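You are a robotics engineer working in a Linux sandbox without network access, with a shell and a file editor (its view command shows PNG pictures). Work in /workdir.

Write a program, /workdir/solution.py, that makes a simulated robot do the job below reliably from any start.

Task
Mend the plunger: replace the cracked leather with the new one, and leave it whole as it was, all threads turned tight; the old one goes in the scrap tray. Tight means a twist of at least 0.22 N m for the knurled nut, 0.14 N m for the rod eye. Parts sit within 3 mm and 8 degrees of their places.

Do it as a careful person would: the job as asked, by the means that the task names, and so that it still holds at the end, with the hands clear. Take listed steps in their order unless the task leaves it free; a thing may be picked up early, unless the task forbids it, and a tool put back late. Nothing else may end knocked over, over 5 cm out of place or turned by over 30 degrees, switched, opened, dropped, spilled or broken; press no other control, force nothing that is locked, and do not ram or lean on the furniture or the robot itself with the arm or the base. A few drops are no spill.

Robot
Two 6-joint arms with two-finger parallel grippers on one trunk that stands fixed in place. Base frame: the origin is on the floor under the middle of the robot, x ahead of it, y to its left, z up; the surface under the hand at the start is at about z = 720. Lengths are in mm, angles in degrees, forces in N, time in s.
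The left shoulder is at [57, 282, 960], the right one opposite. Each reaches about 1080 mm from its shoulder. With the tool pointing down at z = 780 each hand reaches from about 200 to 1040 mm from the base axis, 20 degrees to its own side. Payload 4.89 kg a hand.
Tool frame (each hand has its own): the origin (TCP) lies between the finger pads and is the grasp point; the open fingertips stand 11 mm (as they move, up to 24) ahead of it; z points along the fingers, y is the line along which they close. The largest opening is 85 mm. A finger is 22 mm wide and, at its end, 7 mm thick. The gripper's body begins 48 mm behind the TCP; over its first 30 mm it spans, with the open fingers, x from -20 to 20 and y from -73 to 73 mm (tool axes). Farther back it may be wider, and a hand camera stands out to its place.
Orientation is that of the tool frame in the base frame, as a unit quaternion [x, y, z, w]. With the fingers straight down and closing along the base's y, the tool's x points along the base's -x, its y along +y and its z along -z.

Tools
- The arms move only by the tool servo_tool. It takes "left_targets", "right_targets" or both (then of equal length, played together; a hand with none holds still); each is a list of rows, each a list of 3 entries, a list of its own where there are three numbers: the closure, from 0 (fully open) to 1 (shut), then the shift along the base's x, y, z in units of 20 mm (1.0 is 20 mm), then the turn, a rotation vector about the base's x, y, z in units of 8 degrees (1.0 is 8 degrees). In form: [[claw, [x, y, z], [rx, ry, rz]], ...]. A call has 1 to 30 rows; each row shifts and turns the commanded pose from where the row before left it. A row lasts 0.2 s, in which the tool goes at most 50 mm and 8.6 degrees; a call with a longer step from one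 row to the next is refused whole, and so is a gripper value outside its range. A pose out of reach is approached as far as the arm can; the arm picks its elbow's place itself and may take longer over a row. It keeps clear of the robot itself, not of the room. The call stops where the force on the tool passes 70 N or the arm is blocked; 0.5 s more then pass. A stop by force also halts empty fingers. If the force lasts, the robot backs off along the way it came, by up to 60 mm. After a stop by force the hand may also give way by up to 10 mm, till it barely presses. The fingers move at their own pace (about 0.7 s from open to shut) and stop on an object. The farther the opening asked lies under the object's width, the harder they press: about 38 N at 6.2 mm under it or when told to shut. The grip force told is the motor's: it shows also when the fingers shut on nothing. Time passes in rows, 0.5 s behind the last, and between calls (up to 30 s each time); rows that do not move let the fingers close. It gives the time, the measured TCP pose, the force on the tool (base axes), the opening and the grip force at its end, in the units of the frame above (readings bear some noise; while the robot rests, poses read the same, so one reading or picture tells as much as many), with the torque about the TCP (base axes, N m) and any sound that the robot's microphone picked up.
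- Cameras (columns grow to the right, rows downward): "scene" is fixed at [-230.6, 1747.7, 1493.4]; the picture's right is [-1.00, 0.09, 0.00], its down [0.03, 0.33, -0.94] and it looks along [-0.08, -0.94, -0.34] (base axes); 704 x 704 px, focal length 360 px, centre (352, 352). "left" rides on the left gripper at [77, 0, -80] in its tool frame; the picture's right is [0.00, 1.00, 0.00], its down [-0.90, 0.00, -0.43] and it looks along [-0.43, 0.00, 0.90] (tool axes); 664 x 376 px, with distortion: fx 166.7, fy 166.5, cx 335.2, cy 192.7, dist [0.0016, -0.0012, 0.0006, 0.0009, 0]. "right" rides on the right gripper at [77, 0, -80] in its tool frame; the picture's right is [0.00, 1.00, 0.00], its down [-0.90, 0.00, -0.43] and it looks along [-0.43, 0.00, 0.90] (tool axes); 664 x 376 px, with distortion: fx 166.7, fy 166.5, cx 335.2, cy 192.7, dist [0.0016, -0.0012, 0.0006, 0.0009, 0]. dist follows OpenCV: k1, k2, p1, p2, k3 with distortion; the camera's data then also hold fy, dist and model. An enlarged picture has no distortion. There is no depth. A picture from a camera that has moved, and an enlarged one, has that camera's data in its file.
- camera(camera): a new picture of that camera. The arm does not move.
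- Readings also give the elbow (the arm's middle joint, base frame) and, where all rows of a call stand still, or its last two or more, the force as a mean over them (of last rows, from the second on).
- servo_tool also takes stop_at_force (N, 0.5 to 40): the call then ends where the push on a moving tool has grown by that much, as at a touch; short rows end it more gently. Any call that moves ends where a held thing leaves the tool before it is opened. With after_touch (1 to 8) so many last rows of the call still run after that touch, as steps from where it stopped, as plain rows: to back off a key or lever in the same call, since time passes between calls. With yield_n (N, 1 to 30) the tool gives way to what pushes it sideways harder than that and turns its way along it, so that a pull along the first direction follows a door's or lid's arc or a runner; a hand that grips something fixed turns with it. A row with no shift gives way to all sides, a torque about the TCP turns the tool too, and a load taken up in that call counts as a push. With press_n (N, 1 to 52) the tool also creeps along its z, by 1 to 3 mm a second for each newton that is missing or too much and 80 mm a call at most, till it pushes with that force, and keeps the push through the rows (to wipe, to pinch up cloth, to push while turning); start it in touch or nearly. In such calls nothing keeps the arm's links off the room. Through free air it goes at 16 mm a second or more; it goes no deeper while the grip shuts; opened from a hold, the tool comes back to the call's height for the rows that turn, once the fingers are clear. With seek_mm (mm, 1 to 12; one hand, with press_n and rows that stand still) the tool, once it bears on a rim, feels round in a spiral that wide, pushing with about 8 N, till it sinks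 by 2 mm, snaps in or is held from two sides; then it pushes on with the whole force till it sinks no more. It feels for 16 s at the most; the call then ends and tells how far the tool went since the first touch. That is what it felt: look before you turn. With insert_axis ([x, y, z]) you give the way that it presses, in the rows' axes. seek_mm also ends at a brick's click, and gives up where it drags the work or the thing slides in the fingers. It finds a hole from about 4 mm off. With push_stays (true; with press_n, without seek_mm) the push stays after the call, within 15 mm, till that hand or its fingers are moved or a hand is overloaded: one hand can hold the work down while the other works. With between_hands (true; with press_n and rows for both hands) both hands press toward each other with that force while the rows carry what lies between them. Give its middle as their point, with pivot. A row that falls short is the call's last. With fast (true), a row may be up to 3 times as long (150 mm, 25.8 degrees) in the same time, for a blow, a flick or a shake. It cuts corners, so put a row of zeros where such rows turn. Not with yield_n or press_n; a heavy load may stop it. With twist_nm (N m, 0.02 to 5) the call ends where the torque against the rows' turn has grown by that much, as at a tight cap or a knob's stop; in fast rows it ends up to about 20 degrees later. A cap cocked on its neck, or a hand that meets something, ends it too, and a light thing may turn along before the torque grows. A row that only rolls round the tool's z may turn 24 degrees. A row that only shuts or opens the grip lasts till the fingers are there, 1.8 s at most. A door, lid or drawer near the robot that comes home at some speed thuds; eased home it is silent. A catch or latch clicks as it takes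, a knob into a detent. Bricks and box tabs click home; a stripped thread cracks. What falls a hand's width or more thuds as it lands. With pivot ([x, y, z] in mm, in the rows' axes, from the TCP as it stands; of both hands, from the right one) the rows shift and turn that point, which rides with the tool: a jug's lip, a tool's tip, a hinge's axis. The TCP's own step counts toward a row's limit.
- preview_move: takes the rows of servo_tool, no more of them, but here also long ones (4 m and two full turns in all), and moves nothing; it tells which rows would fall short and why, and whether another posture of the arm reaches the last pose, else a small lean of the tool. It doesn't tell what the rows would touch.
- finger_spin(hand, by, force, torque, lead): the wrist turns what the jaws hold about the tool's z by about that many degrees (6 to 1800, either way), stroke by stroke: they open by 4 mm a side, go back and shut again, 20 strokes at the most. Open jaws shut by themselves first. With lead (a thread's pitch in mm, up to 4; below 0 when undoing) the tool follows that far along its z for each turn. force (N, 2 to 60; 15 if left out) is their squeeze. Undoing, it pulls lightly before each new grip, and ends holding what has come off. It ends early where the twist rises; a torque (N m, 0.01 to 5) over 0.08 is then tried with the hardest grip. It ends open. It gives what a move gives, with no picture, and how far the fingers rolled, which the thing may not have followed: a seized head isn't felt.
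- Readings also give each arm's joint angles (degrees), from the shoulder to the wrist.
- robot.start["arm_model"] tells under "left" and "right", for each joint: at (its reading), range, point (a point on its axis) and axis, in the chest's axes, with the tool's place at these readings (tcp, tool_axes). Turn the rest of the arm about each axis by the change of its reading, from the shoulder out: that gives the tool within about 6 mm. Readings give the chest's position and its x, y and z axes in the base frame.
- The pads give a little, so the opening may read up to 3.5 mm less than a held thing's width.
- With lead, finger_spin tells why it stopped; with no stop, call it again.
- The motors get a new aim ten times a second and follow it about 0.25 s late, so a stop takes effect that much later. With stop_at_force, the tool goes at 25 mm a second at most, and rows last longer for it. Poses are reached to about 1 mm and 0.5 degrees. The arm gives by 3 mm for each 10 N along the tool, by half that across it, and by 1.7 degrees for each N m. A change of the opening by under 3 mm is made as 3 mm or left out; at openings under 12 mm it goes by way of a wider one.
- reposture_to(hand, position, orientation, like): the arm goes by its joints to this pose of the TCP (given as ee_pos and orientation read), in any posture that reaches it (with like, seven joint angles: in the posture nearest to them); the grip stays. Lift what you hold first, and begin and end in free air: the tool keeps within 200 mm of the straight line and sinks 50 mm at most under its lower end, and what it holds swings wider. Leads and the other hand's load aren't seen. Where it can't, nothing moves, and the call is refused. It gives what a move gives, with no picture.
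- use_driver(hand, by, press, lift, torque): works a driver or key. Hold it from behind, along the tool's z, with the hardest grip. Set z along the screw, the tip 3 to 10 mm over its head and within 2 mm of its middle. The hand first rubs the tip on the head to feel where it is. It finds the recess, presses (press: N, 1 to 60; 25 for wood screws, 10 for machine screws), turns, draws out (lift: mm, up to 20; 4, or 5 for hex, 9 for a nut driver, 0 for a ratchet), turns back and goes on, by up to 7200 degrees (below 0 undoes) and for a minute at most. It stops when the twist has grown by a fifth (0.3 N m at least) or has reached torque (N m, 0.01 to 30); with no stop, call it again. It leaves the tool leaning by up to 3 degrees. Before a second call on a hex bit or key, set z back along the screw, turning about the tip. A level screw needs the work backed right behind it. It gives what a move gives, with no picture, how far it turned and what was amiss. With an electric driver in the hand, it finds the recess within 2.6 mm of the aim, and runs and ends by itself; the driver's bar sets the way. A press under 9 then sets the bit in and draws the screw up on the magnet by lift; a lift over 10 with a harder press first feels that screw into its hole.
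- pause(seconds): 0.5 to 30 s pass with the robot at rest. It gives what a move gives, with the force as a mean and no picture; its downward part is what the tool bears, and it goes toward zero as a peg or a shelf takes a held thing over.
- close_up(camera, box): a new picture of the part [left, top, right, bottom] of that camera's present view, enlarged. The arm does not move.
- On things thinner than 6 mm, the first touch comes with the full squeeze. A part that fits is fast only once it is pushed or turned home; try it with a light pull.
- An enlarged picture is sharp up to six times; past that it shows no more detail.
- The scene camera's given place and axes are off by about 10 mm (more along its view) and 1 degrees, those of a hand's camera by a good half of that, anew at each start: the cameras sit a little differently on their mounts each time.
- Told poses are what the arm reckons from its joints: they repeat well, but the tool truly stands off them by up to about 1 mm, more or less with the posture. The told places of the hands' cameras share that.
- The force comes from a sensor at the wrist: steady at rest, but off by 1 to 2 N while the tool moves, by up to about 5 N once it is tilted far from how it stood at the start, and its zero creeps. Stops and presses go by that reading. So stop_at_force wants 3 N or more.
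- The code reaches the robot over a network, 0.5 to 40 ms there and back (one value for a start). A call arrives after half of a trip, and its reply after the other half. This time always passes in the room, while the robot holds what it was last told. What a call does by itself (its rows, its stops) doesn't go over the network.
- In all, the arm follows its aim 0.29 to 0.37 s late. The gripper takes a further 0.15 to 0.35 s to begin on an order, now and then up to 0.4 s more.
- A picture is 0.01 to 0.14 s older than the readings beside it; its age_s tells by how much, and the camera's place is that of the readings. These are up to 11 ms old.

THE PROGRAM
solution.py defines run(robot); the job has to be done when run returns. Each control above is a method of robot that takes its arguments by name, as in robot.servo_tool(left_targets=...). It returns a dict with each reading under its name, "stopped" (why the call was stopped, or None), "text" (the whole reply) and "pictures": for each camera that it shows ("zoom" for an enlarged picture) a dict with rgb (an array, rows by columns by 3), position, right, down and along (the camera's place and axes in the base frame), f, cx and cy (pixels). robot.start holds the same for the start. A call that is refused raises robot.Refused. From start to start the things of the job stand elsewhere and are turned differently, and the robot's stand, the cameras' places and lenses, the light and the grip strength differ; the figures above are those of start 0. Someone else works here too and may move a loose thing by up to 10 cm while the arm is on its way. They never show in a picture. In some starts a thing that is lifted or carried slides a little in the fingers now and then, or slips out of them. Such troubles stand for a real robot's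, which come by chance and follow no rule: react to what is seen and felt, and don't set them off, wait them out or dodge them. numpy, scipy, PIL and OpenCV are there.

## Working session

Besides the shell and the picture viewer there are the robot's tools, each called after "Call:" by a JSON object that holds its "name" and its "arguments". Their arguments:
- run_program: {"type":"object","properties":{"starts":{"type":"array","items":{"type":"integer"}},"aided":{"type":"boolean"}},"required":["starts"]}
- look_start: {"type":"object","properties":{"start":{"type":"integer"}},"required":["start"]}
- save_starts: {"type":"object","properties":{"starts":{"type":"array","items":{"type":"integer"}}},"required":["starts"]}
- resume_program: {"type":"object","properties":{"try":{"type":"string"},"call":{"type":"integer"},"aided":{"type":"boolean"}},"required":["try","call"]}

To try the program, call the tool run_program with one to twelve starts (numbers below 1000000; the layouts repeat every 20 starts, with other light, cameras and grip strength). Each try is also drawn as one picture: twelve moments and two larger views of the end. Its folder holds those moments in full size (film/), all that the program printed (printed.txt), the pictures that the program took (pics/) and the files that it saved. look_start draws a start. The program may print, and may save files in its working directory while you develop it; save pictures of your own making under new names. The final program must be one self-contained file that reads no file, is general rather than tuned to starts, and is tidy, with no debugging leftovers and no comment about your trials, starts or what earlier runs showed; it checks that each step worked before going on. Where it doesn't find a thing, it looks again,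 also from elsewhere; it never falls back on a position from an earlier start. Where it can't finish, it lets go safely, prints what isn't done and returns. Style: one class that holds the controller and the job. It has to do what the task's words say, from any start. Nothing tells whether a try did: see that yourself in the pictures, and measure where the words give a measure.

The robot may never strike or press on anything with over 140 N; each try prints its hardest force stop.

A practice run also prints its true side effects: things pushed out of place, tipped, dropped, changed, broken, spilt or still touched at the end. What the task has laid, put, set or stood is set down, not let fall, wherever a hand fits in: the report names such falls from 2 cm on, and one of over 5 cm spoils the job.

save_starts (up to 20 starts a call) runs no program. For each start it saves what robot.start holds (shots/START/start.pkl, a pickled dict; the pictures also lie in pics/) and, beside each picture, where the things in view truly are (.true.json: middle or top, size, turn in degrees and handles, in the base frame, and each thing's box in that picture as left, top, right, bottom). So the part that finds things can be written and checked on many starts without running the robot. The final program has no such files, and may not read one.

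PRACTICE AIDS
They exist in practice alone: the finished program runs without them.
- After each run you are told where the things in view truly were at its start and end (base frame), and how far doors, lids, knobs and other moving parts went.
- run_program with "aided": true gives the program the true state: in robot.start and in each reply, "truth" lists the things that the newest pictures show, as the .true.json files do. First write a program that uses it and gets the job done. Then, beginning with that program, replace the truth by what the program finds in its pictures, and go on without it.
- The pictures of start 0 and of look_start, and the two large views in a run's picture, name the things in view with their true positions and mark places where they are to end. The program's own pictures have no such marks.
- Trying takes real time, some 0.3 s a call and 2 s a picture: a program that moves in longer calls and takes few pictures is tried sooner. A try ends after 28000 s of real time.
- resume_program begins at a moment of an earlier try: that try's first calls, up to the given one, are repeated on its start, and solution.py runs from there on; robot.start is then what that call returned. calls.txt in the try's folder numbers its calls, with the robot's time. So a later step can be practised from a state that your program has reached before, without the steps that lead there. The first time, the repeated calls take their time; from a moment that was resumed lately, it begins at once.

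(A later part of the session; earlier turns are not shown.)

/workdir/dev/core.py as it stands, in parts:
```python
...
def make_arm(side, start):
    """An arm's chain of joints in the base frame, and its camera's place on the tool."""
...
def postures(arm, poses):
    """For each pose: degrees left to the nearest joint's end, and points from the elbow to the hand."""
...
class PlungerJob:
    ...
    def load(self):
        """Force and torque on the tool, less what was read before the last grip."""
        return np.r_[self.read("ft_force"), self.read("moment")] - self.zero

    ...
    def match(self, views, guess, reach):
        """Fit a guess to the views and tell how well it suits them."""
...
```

View /tmp/m1.png

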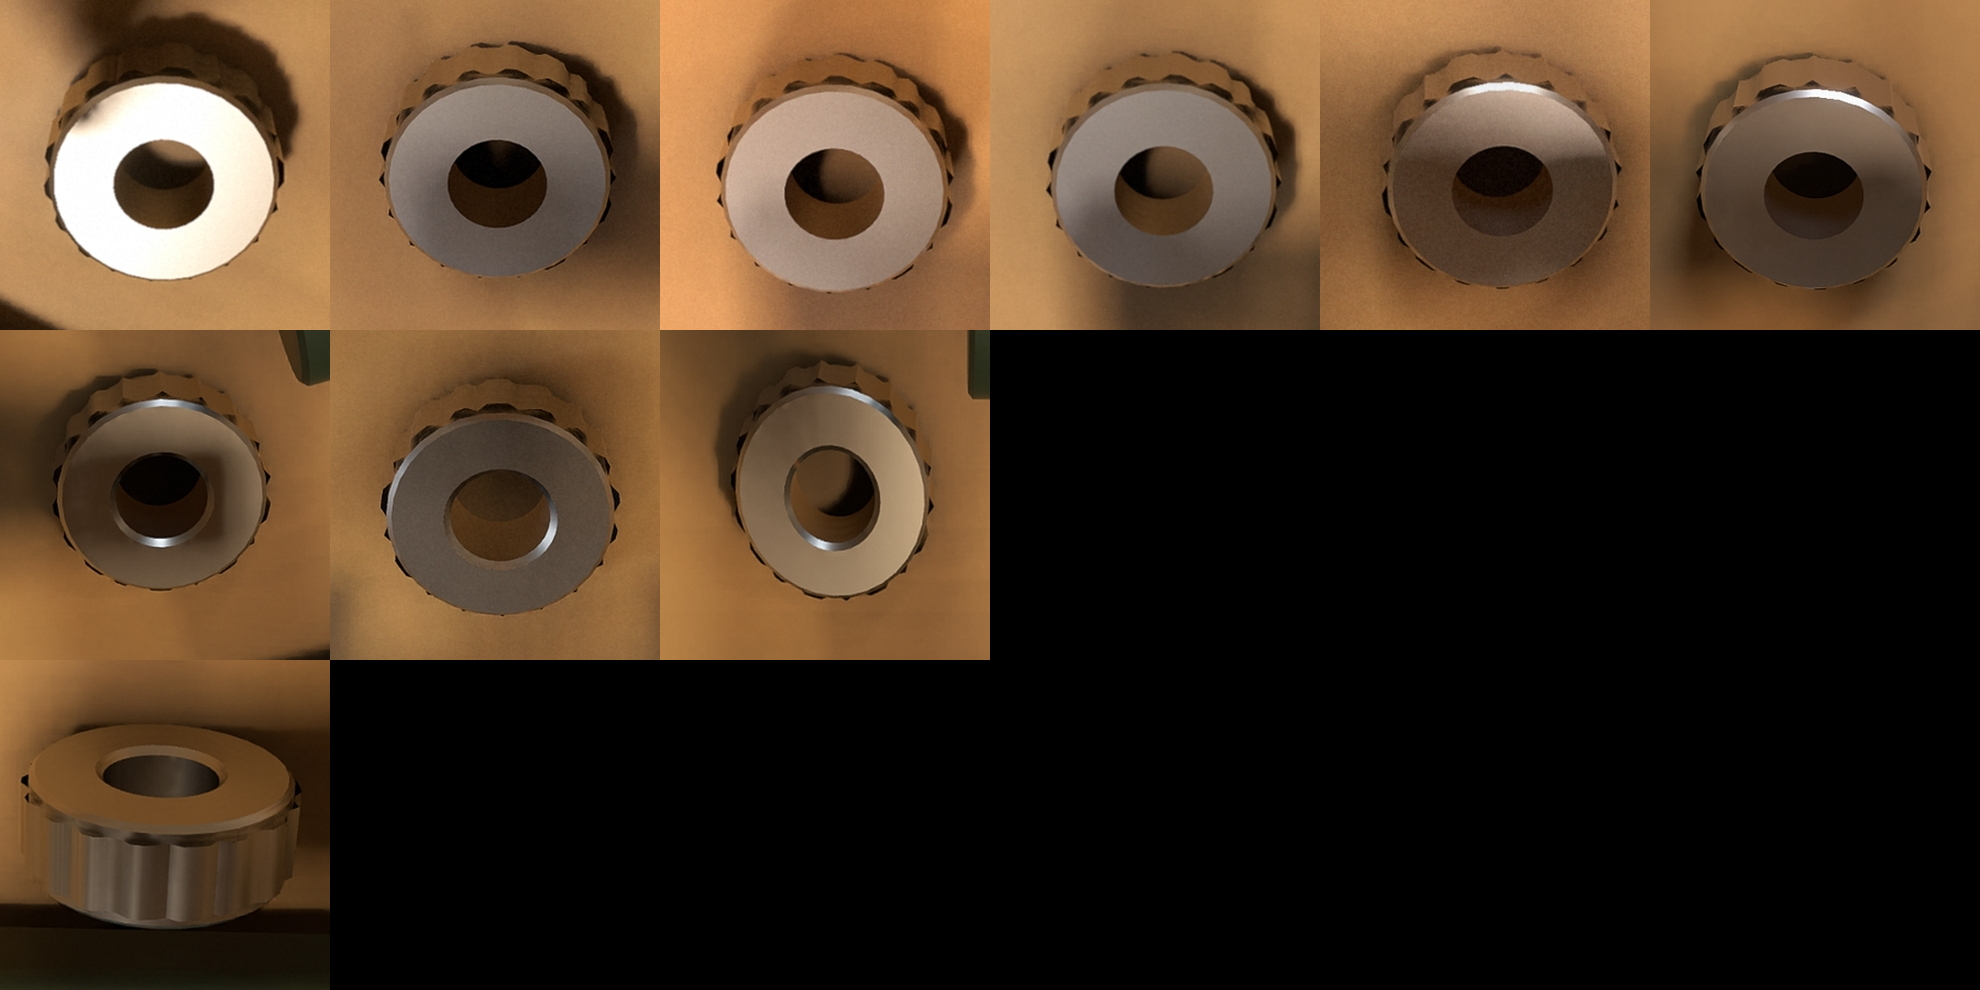

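View /tmp/m2.png

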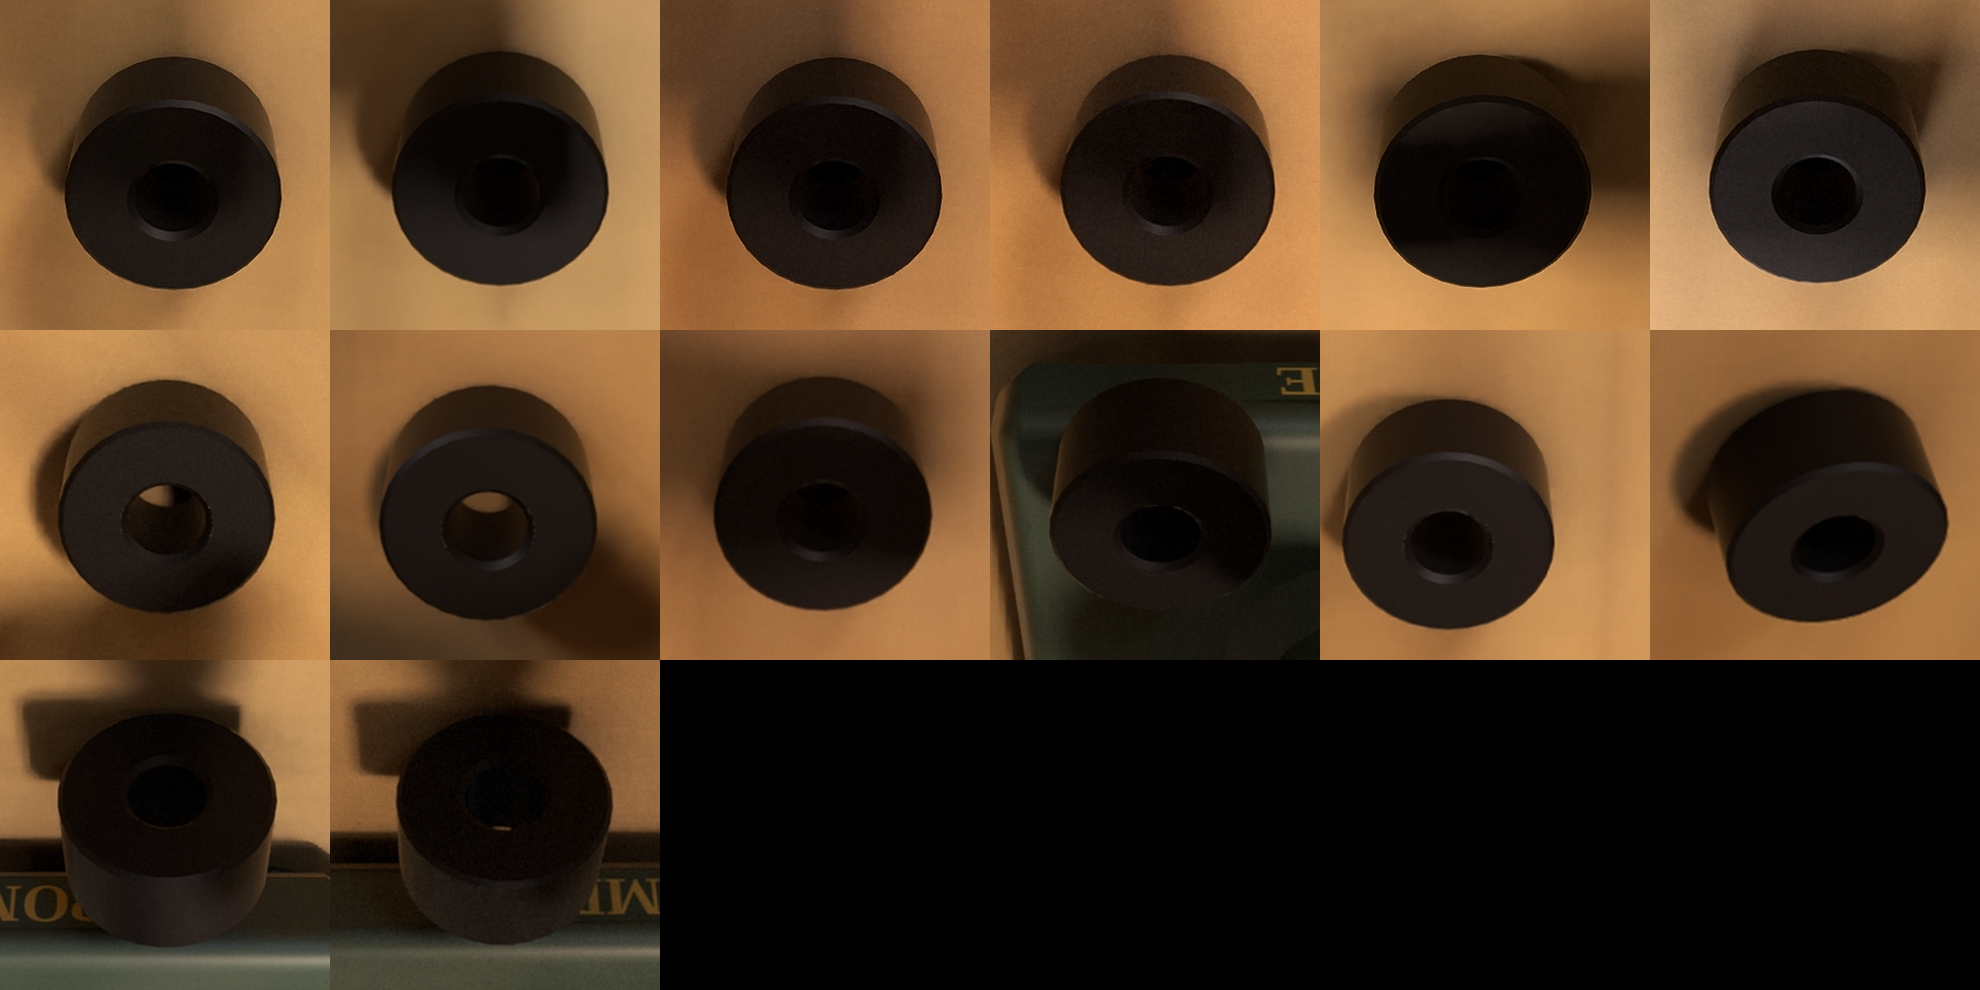

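View /tmp/m3.png

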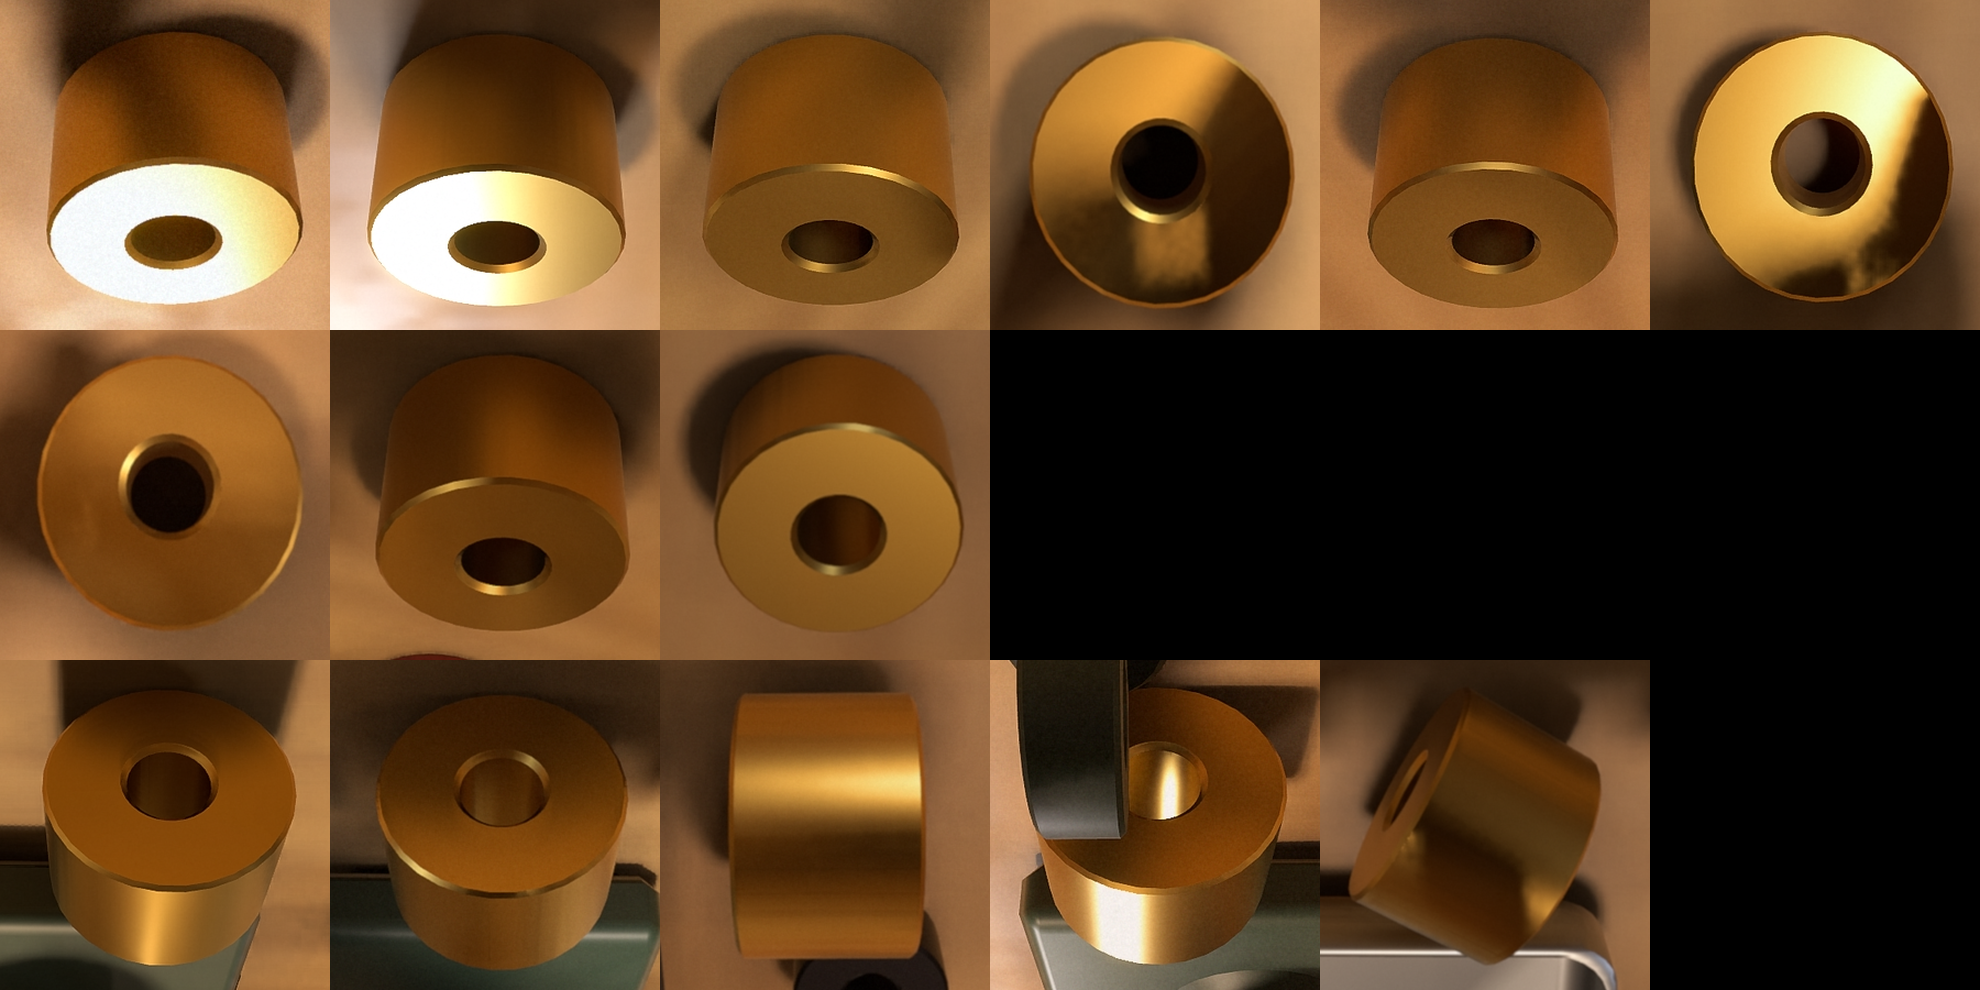

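```bash
cd /workdir; sed -n 205,245p runs/030_start9707/log.txt | cut -c1-175; grep -h "does not catch" runs/0[012]*/printed.txt | wc -l; ls runs/030_start9707/film; grep -n "^1[5-9][0-9] \|^2[01][0-9] " runs/030_start9707/calls.txt | awk '$2>395 && $2<440' | tr '\n' ';'
```

```text
 379.4 DROP cracked leather [760.2, -152.4, 769.7]
 380.9     bring>put r 1 [0.0, 0.0, 0.0, 0.0, 0.0, 0.0] -> [762.5, -148.6, 784.0, -119.7, -35.4] F [-2.1, 1.4, -0.4] M [-0.12, -0.24, 0.2] op 73.0 0.1 H err [-7.8, 1.5, 23.6] 
 380.9 TROUBLE the cracked leather slipped out of the fingers [('cracked leather', [768.0, -154.0, 746.0], 42)]
 381.8     let_go>open_to r 1 [0.0, 0.0, 0.0, 0.0, 0.0, 0.0] -> [762.5, -148.6, 784.0, -119.7, -35.4] F [-2.4, 1.1, -0.2] M [-0.07, -0.29, 0.21] op 73.0 0.1 
 383.9     let_go>rise r 7 [0.0, 0.0, 32.0, 0.0, 0.0, 0.0] -> [762.7, -148.2, 816.6, -119.7, -35.4] F [-2.2, 1.3, -0.4] M [-0.11, -0.26, 0.19] op 73.0 0.1 
 383.9   guess scrap tray not in view
 389.0     travel>glide r 16 [-60.5, 307.7, 54.4, 21.7, 12.4, 119.7] -> [701.3, 158.9, 870.8, -0.2, -4.8] F [-0.6, -0.1, -0.1] M [0.02, -0.08, 0.03] op 85.1 0.0 
 389.0   guess scrap tray #49 n 1 score [0.63] colour 0.98 err [-1.8, 0.4, 0.5] slant 0.0/0 OK cpu 0.0
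 389.0   guess cracked leather #50 n 1 score [0.43] colour 0.91 err [-1.9, -1.2, -16.0] slant 0.0/42 REJECTED cpu 0.1
 390.2     travel>glide r 1 [0.0, 0.0, 30.0, 0.1, -0.0, 0.0] -> [701.6, 158.7, 901.4, -0.3, -4.8] F [-0.9, -0.2, 0.0] M [0.03, -0.12, 0.03] op 85.1 0.0 
 392.3     travel>glide r 7 [10.7, -312.1, -0.6, -0.0, -0.2, 0.3] -> [712.6, -153.6, 900.0, 0.1, -5.0] F [-0.4, -0.0, -0.3] M [-0.01, -0.04, 0.03] op 85.1 0.0 
 393.2     travel>glide r 1 [-0.3, 0.2, -29.0, -0.1, 0.0, -0.1] -> [711.6, -153.5, 871.4, 0.1, -5.0] F [-0.6, -0.2, 0.4] M [0.03, -0.06, 0.04] op 85.1 0.1 
 393.2   guess cracked leather #51 n 1 score [0.32] colour 0.74 err [-1.6, 8.1, -16.0] slant 0.0/42 REJECTED cpu 0.1
 393.2   guess cracked leather #52 n 77 score [0.49, 0.47, 0.47] colour 0.75 err [-5.8, 1.5, -4.7] slant 155.0/42 REJECTED cpu 3.7
 393.2   guess cracked leather #53 n 77 score [0.62, 0.61, 0.59] colour 0.68 err [-212.0, -115.6, 3.0] slant 90.0/42 OK cpu 2.7
 393.2   guess cracked leather #54 n 77 score [0.41, 0.39, 0.39] colour 0.23 err [-54.9, -63.5, 5.2] slant 121.1/42 REJECTED cpu 3.5
 405.3     travel>glide r 6 [-193.3, -116.9, 11.3, 0.1, 0.0, -0.0] -> [519.0, -270.2, 882.5, 0.1, -5.0] F [-0.5, 0.1, 0.2] M [-0.02, -0.03, 0.03] op 85.1 0.0 
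 405.3   guess cracked leather #55 n 78 score [0.32, 0.31, 0.3] colour 0.18 err [-221.9, -106.3, -4.7] slant 155.0/42 REJECTED cpu 3.4
 410.8     travel>glide r 6 [157.4, 116.5, 163.2, -0.0, 10.0, -0.1] -> [676.1, -153.4, 1045.5, 0.1, 5.2] F [-1.0, 0.1, 0.3] M [0.02, -0.12, 0.03] op 85.1 0.0 
 410.8   guess cracked leather #56 n 1 score [0.47] colour 0.98 err [-0.7, -0.3, -16.0] slant 0.0/42 OK cpu 0.1
 410.8   guess cracked leather #57 n 77 score [0.61, 0.53, 0.52] colour 0.89 err [-3.4, 0.4, 3.0] slant 90.0/42 OK cpu 4.2
 410.8   guess cracked leather #58 n 17 score [0.7, 0.61, 0.58] colour 0.46 err [-324.0, -586.6, 3.0] slant 90.0/42 OK cpu 0.8
 420.9     travel>glide r 15 [-237.8, -624.5, -12.8, 5.8, -7.2, 80.0] -> [458.1, -721.0, 1033.7, 73.5, 2.6] F [-1.5, 0.3, -0.5] M [-0.04, -0.17, 0.02] op 85.1 0.1 stopped in r
 424.6     glide>glide r 14 [218.0, 567.6, 11.8, -0.8, 3.6, -73.4] -> [677.4, -153.0, 1042.0, 0.3, 3.8] F [-1.0, -0.0, 0.4] M [0.02, -0.13, 0.03] op 85.1 0.0 
 429.2     travel>glide r 15 [-316.7, -588.7, -21.7, -0.9, -8.8, -0.2] -> [379.2, -704.8, 1022.8, 2.8, -4.6] F [2.3, 4.3, 1.6] M [-0.3, 0.09, 0.14] op 75.2 0.1 stopped in row 
 432.8     glide>glide r 14 [298.2, 551.8, 19.2, 1.9, 8.5, -2.5] -> [679.5, -151.3, 1042.6, -0.1, 3.6] F [-0.8, 0.2, 0.6] M [-0.01, -0.11, 0.02] op 85.1 0.1 
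 436.1     travel>glide r 13 [93.4, -68.2, -137.1, 5.0, -4.9, 100.1] -> [772.8, -219.3, 906.3, 99.8, -5.1] F [-0.8, 0.1, 0.6] M [-0.03, -0.09, 0.03] op 85.1 0.0 
 436.1   guess cracked leather #59 n 1 score [0.51] colour 0.97 err [-1.5, 0.4, -16.0] slant 0.0/42 OK cpu 0.1
 436.1   guess cracked leather #60 n 77 score [0.59, 0.59, 0.58] colour 0.99 err [-2.8, 3.4, -4.7] slant 155.0/42 OK cpu 4.2
 436.1   guess cracked leather #61 n 17 score [0.37, 0.34, 0.32] colour 0.04 err [318.8, -163.9, -16.0] slant 180.0/42 REJECTED cpu 0.7
 436.1   guess cracked leather #62 n 77 score [0.49, 0.49, 0.39] colour 0.47 err [-192.0, -28.0, 3.0] slant 90.0/42 REJECTED cpu 3.5
 436.1   guess cracked leather #63 n 17 score [0.45, 0.43, 0.42] colour 0.24 err [103.5, -210.4, 3.0] slant 90.0/42 REJECTED cpu 0.5
 448.6     travel>glide r 12 [-44.6, 61.5, -31.2, -0.0, -0.2, -90.0] -> [728.5, -158.2, 874.9, 9.8, -5.0] F [-0.2, -0.3, -0.1] M [0.03, -0.01, 0.03] op 85.1 0.1 
 448.6   guess cracked leather #64 n 78 score [0.48, 0.47, 0.47] colour 0.78 err [-1.0, 0.3, 1.0] slant 55.0/42 REJECTED cpu 7.0
 459.8     travel>glide r 17 [65.0, 65.0, 30.6, 0.2, 0.0, -129.8] -> [793.1, -93.3, 905.2, -120.2, -5.1] F [-0.9, -0.2, -0.2] M [0.03, -0.12, 0.03] op 85.1 0.1 
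 459.8   guess cracked leather #65 n 1 score [0.53] colour 0.92 err [-0.5, 0.4, -16.0] slant 0.0/42 OK cpu 0.1
 459.8   guess cracked leather #66 n 77 score [0.63, 0.62, 0.61] colour 0.95 err [-2.0, -1.1, -2.5] slant 38.2/42 OK cpu 4.4
 459.8   guess cracked leather #67 n 77 score [0.62, 0.6, 0.59] colour 0.90 err [-2.8, -1.0, -3.8] slant 143.6/42 OK cpu 4.0
 459.8   guess cracked leather #68 n 17 score [0.39, 0.34, 0.34] colour 0.31 err [123.8, -107.5, 3.0] slant 90.0/42 REJECTED cpu 0.7
 470.2     travel>glide r 1 [0.0, 0.0, 2.0, -0.0, -0.0, 0.0] -> [793.2, -93.4, 907.5, -120.1, -5.1] F [-0.5, -0.1, -0.1] M [0.03, -0.06, 0.02] op 85.1 0.1 
 473.7     travel>glide r 14 [-64.4, -55.8, -0.3, 0.1, 0.1, 109.9] -> [728.3, -149.3, 907.3, -10.1, -5.2] F [-0.2, 0.3, 0.0] M [-0.02, -0.02, 0.03] op 85.1 0.1 
0
00_0s.png
01_39s.png
02_75s.png
03_113s.png
04_162s.png
05_227s.png
06_356s.png
07_495s.png
08_650s.png
09_762s.png
10_897s.png
11_1033s.png
215:215 397.1 s close_up;216:216 399.8 s close_up;217:217 405.3 s servo_tool;218:218 405.3 s camera;219:219 405.4 s close_up;
```

View /workdir/runs/030_start9707/film.png

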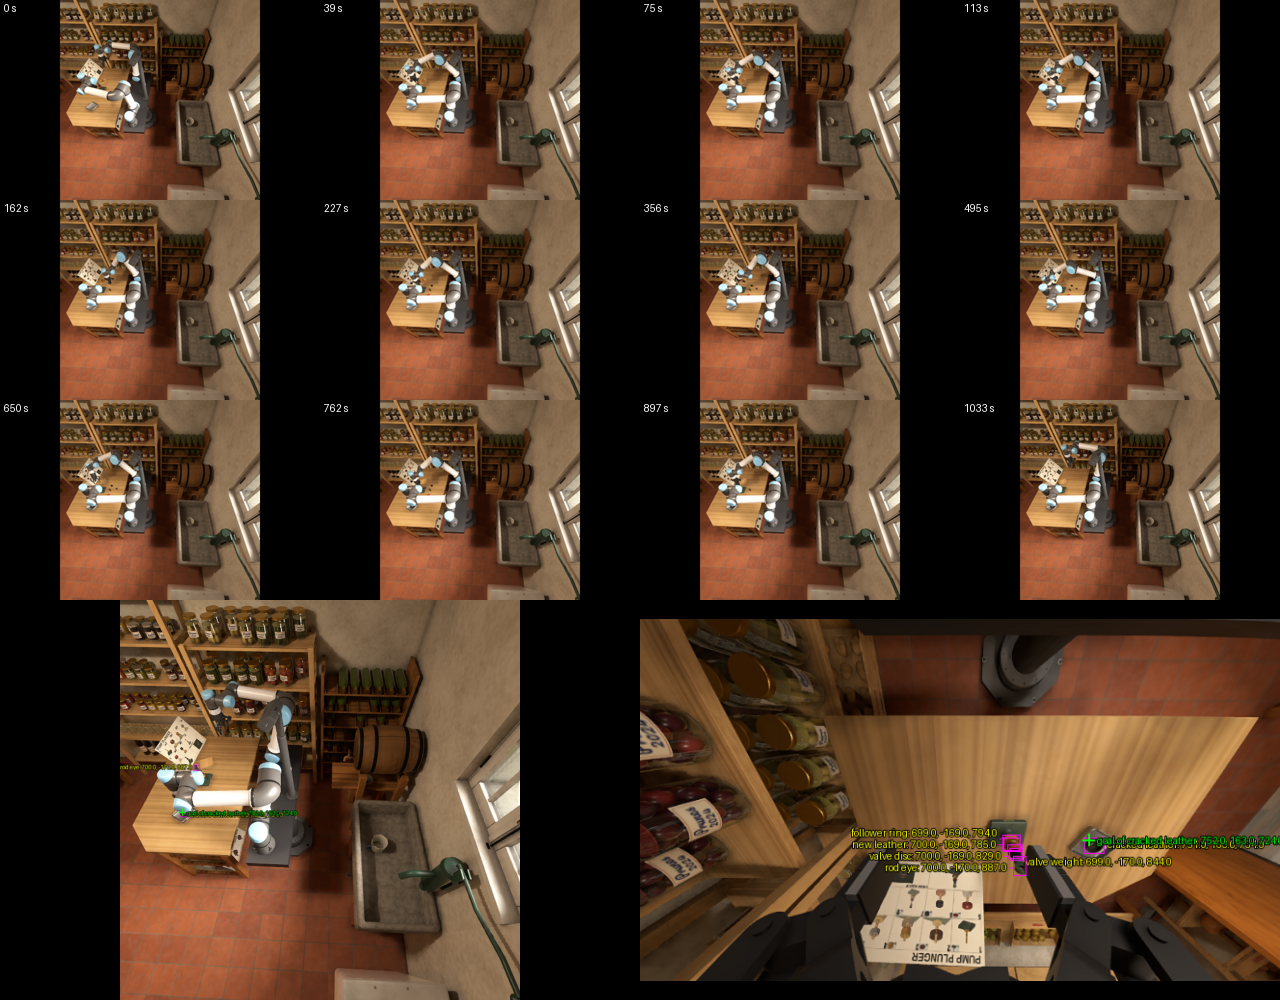

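```bash
cd /workdir; cat > dev/t36.py <<'E'
import json, glob, numpy as np, re, ast, pickle, sys
sys.path.insert(0, 'dev'); import core as C
S = {}
for n in range(20):
    T = {}
    for f in glob.glob(f'shots/{n}/pics/000_*.true.json'):
        for t in json.load(open(f))['things']: T[t['name']] = t
    s = np.array(T['cracked leather']['centre']); sg = -np.sign(T['cracked leather']['yaw']); S[n] = s, sg
    rows = []
    for k, t in T.items():
        p = t.get('centre') or t.get('top')
        if p and abs(p[1] - s[1]) > 400 and -200 < p[0] < 1200 and p[2] > 650 and abs(p[1] - s[1]) < 1000: rows.append((round((p[1] - s[1]) * sg), round((p[0] - s[0]) * sg), round(p[2]), k[:16], t.get('size')))
    print(n, s[:2], sg, sorted(rows, key=lambda r: abs(r[0]))[:2])
d = pickle.load(open('shots/0/start.pkl', 'rb')); arms = {h[0]: C.make_arm(h, d) for h in ('left', 'right')}
for run in sorted(glob.glob('runs/024_*') + glob.glob('runs/020_*')):
    s, sg = S[int(run.split('start')[1]) % 20]; P = {'l': [], 'r': []}
    for line in open(run + '/log.txt'):
        m = re.match(r' *([\d.]+)     \S+ ([rl]) \d+ \[.*?\] -> (\[.*?\]) F', line)
        if m: P[m[2]].append(ast.literal_eval(m[3]))
    out = []
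    for h, p in P.items():
        p = np.array(p); L = C.postures(arms[h], p)[1]
        out.append('%s tcp %4.0f..%4.0f links %4.0f..%4.0f' % (h, p[:, 1].min() - s[1], p[:, 1].max() - s[1], L[..., 1].min() - s[1], L[..., 1].max() - s[1]))
    print(run[5:], s[:2], *out)
E
python3 dev/t36.py | cut -c1-200
```

```text
0 [650. -20.] 1.0 []
1 [700. -70.] 1.0 []
2 [ 650. -120.] 1.0 [(-678, 161, 969, 'blackcurrant jam', [72.0, 72.0, 98.0])]
3 [750.  70.] -1.0 []
4 [700. -20.] 1.0 []
5 [ 700. -120.] 1.0 []
6 [650.  30.] 1.0 []
7 [ 700. -170.] 1.0 []
8 [700. -70.] 1.0 []
9 [ 650. -120.] 1.0 []
10 [650. -70.] 1.0 []
11 [650. -70.] 1.0 []
12 [650. -70.] 1.0 []
13 [650. -20.] 1.0 []
14 [750.  70.] -1.0 []
15 [700. -20.] 1.0 []
16 [650. -70.] 1.0 []
17 [650. -20.] 1.0 []
18 [700.  30.] 1.0 []
19 [ 650. -120.] 1.0 []
020_start140 [650. -20.] l tcp  350.. 350 links  338.. 464 r tcp -308.. 333 links -423.. 313
020_start147 [ 700. -170.] l tcp  500.. 500 links  488.. 614 r tcp -194.. 334 links -307.. 334
020_start150 [650. -70.] l tcp  400.. 400 links  388.. 514 r tcp -259.. 319 links -374.. 319
020_start155 [700. -20.] l tcp  350.. 350 links  337.. 463 r tcp -310.. 301 links -438.. 260
020_start156 [650. -70.] l tcp  400.. 400 links  388.. 514 r tcp -260.. 340 links -374.. 340
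020_start157 [650. -20.] l tcp  349.. 349 links  337.. 463 r tcp -309.. 328 links -494.. 307
020_start158 [700.  30.] l tcp  300.. 300 links  288.. 414 r tcp -359.. 327 links -473.. 257
020_start159 [ 650. -120.] l tcp  450.. 450 links  438.. 564 r tcp -238.. 351 links -403.. 371
024_start201 [700. -70.] l tcp  399.. 399 links  387.. 513 r tcp -260.. 345 links -413.. 304
024_start202 [ 650. -120.] l tcp  450.. 450 links  438.. 564 r tcp -223.. 320 links -339.. 320
024_start203 [750.  70.] l tcp  260.. 260 links  248.. 374 r tcp -400.. 204 links -514.. 186
024_start204 [700. -20.] l tcp  350.. 350 links  338.. 464 r tcp -310.. 345 links -424.. 296
024_start205 [ 700. -120.] l tcp  449.. 449 links  437.. 563 r tcp -209.. 319 links -323.. 319
024_start206 [650.  30.] l tcp  300.. 300 links  287.. 414 r tcp -360.. 316 links -474.. 295
024_start208 [700. -70.] l tcp  400.. 400 links  388.. 514 r tcp -260.. 351 links -382.. 352
024_start209 [ 650. -120.] l tcp  450.. 450 links  437.. 563 r tcp -231.. 361 links -346.. 361
024_start211 [650. -70.] l tcp  399.. 399 links  387.. 513 r tcp -260.. 312 links -374.. 312
024_start214 [750.  70.] l tcp  260.. 260 links  248.. 374 r tcp -400.. 212 links -514.. 185
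024_start217 [650. -20.] l tcp  349.. 349 links  337.. 463 r tcp -310.. 326 links -424.. 305
024_start219 [ 650. -120.] l tcp  449.. 449 links  437.. 563 r tcp -236.. 339 links -349.. 375
```

```bash
cd /workdir; ls; ls dev; wc -l dev/p1_geometry.py dev/p2_vision.py dev/p3_job.py solution.py
```

```text
dev
pics
runs
shots
solution.py
start0
askew.py
base.py
brief.py
build.py
core.py
dbg1.py
drops.py
exp1.py
exp2.py
fails.py
final_v1.py
hooks.py
leaners.py
lg.sh
mapdev.py
maps.py
mech.py
mock.py
mont.py
p1_geometry.bak1
p1_geometry.py
p1_geometry.py.bak6
p2_vision.py
p2_vision.py.bak5
p2_vision.py.bak6
p3_job.bak1
p3_job.py
p3_job.py.bak2
p3_job.py.bak3
p3_job.py.bak4
p3_job.py.bak5
p3_job.py.bak6
replay.py
shapes.py
t1.py
t10.py
t11.py
t12.py
t13.py
t14.py
t15.py
t16.py
t17.py
t18.py
t19.py
t2.py
t20.py
t21.py
t22.py
t23.py
t24.py
t25.py
t26.py
t27.py
t3.py
t30.py
t31.py
t32.py
t33.py
t34.py
t35.py
t36.py
t4.py
t5.py
t6.py
t7.py
t8.py
t9.py
util.py
vis.py
   288 dev/p1_geometry.py
   222 dev/p2_vision.py
   884 dev/p3_job.py
  1394 solution.py
  2788 total
```

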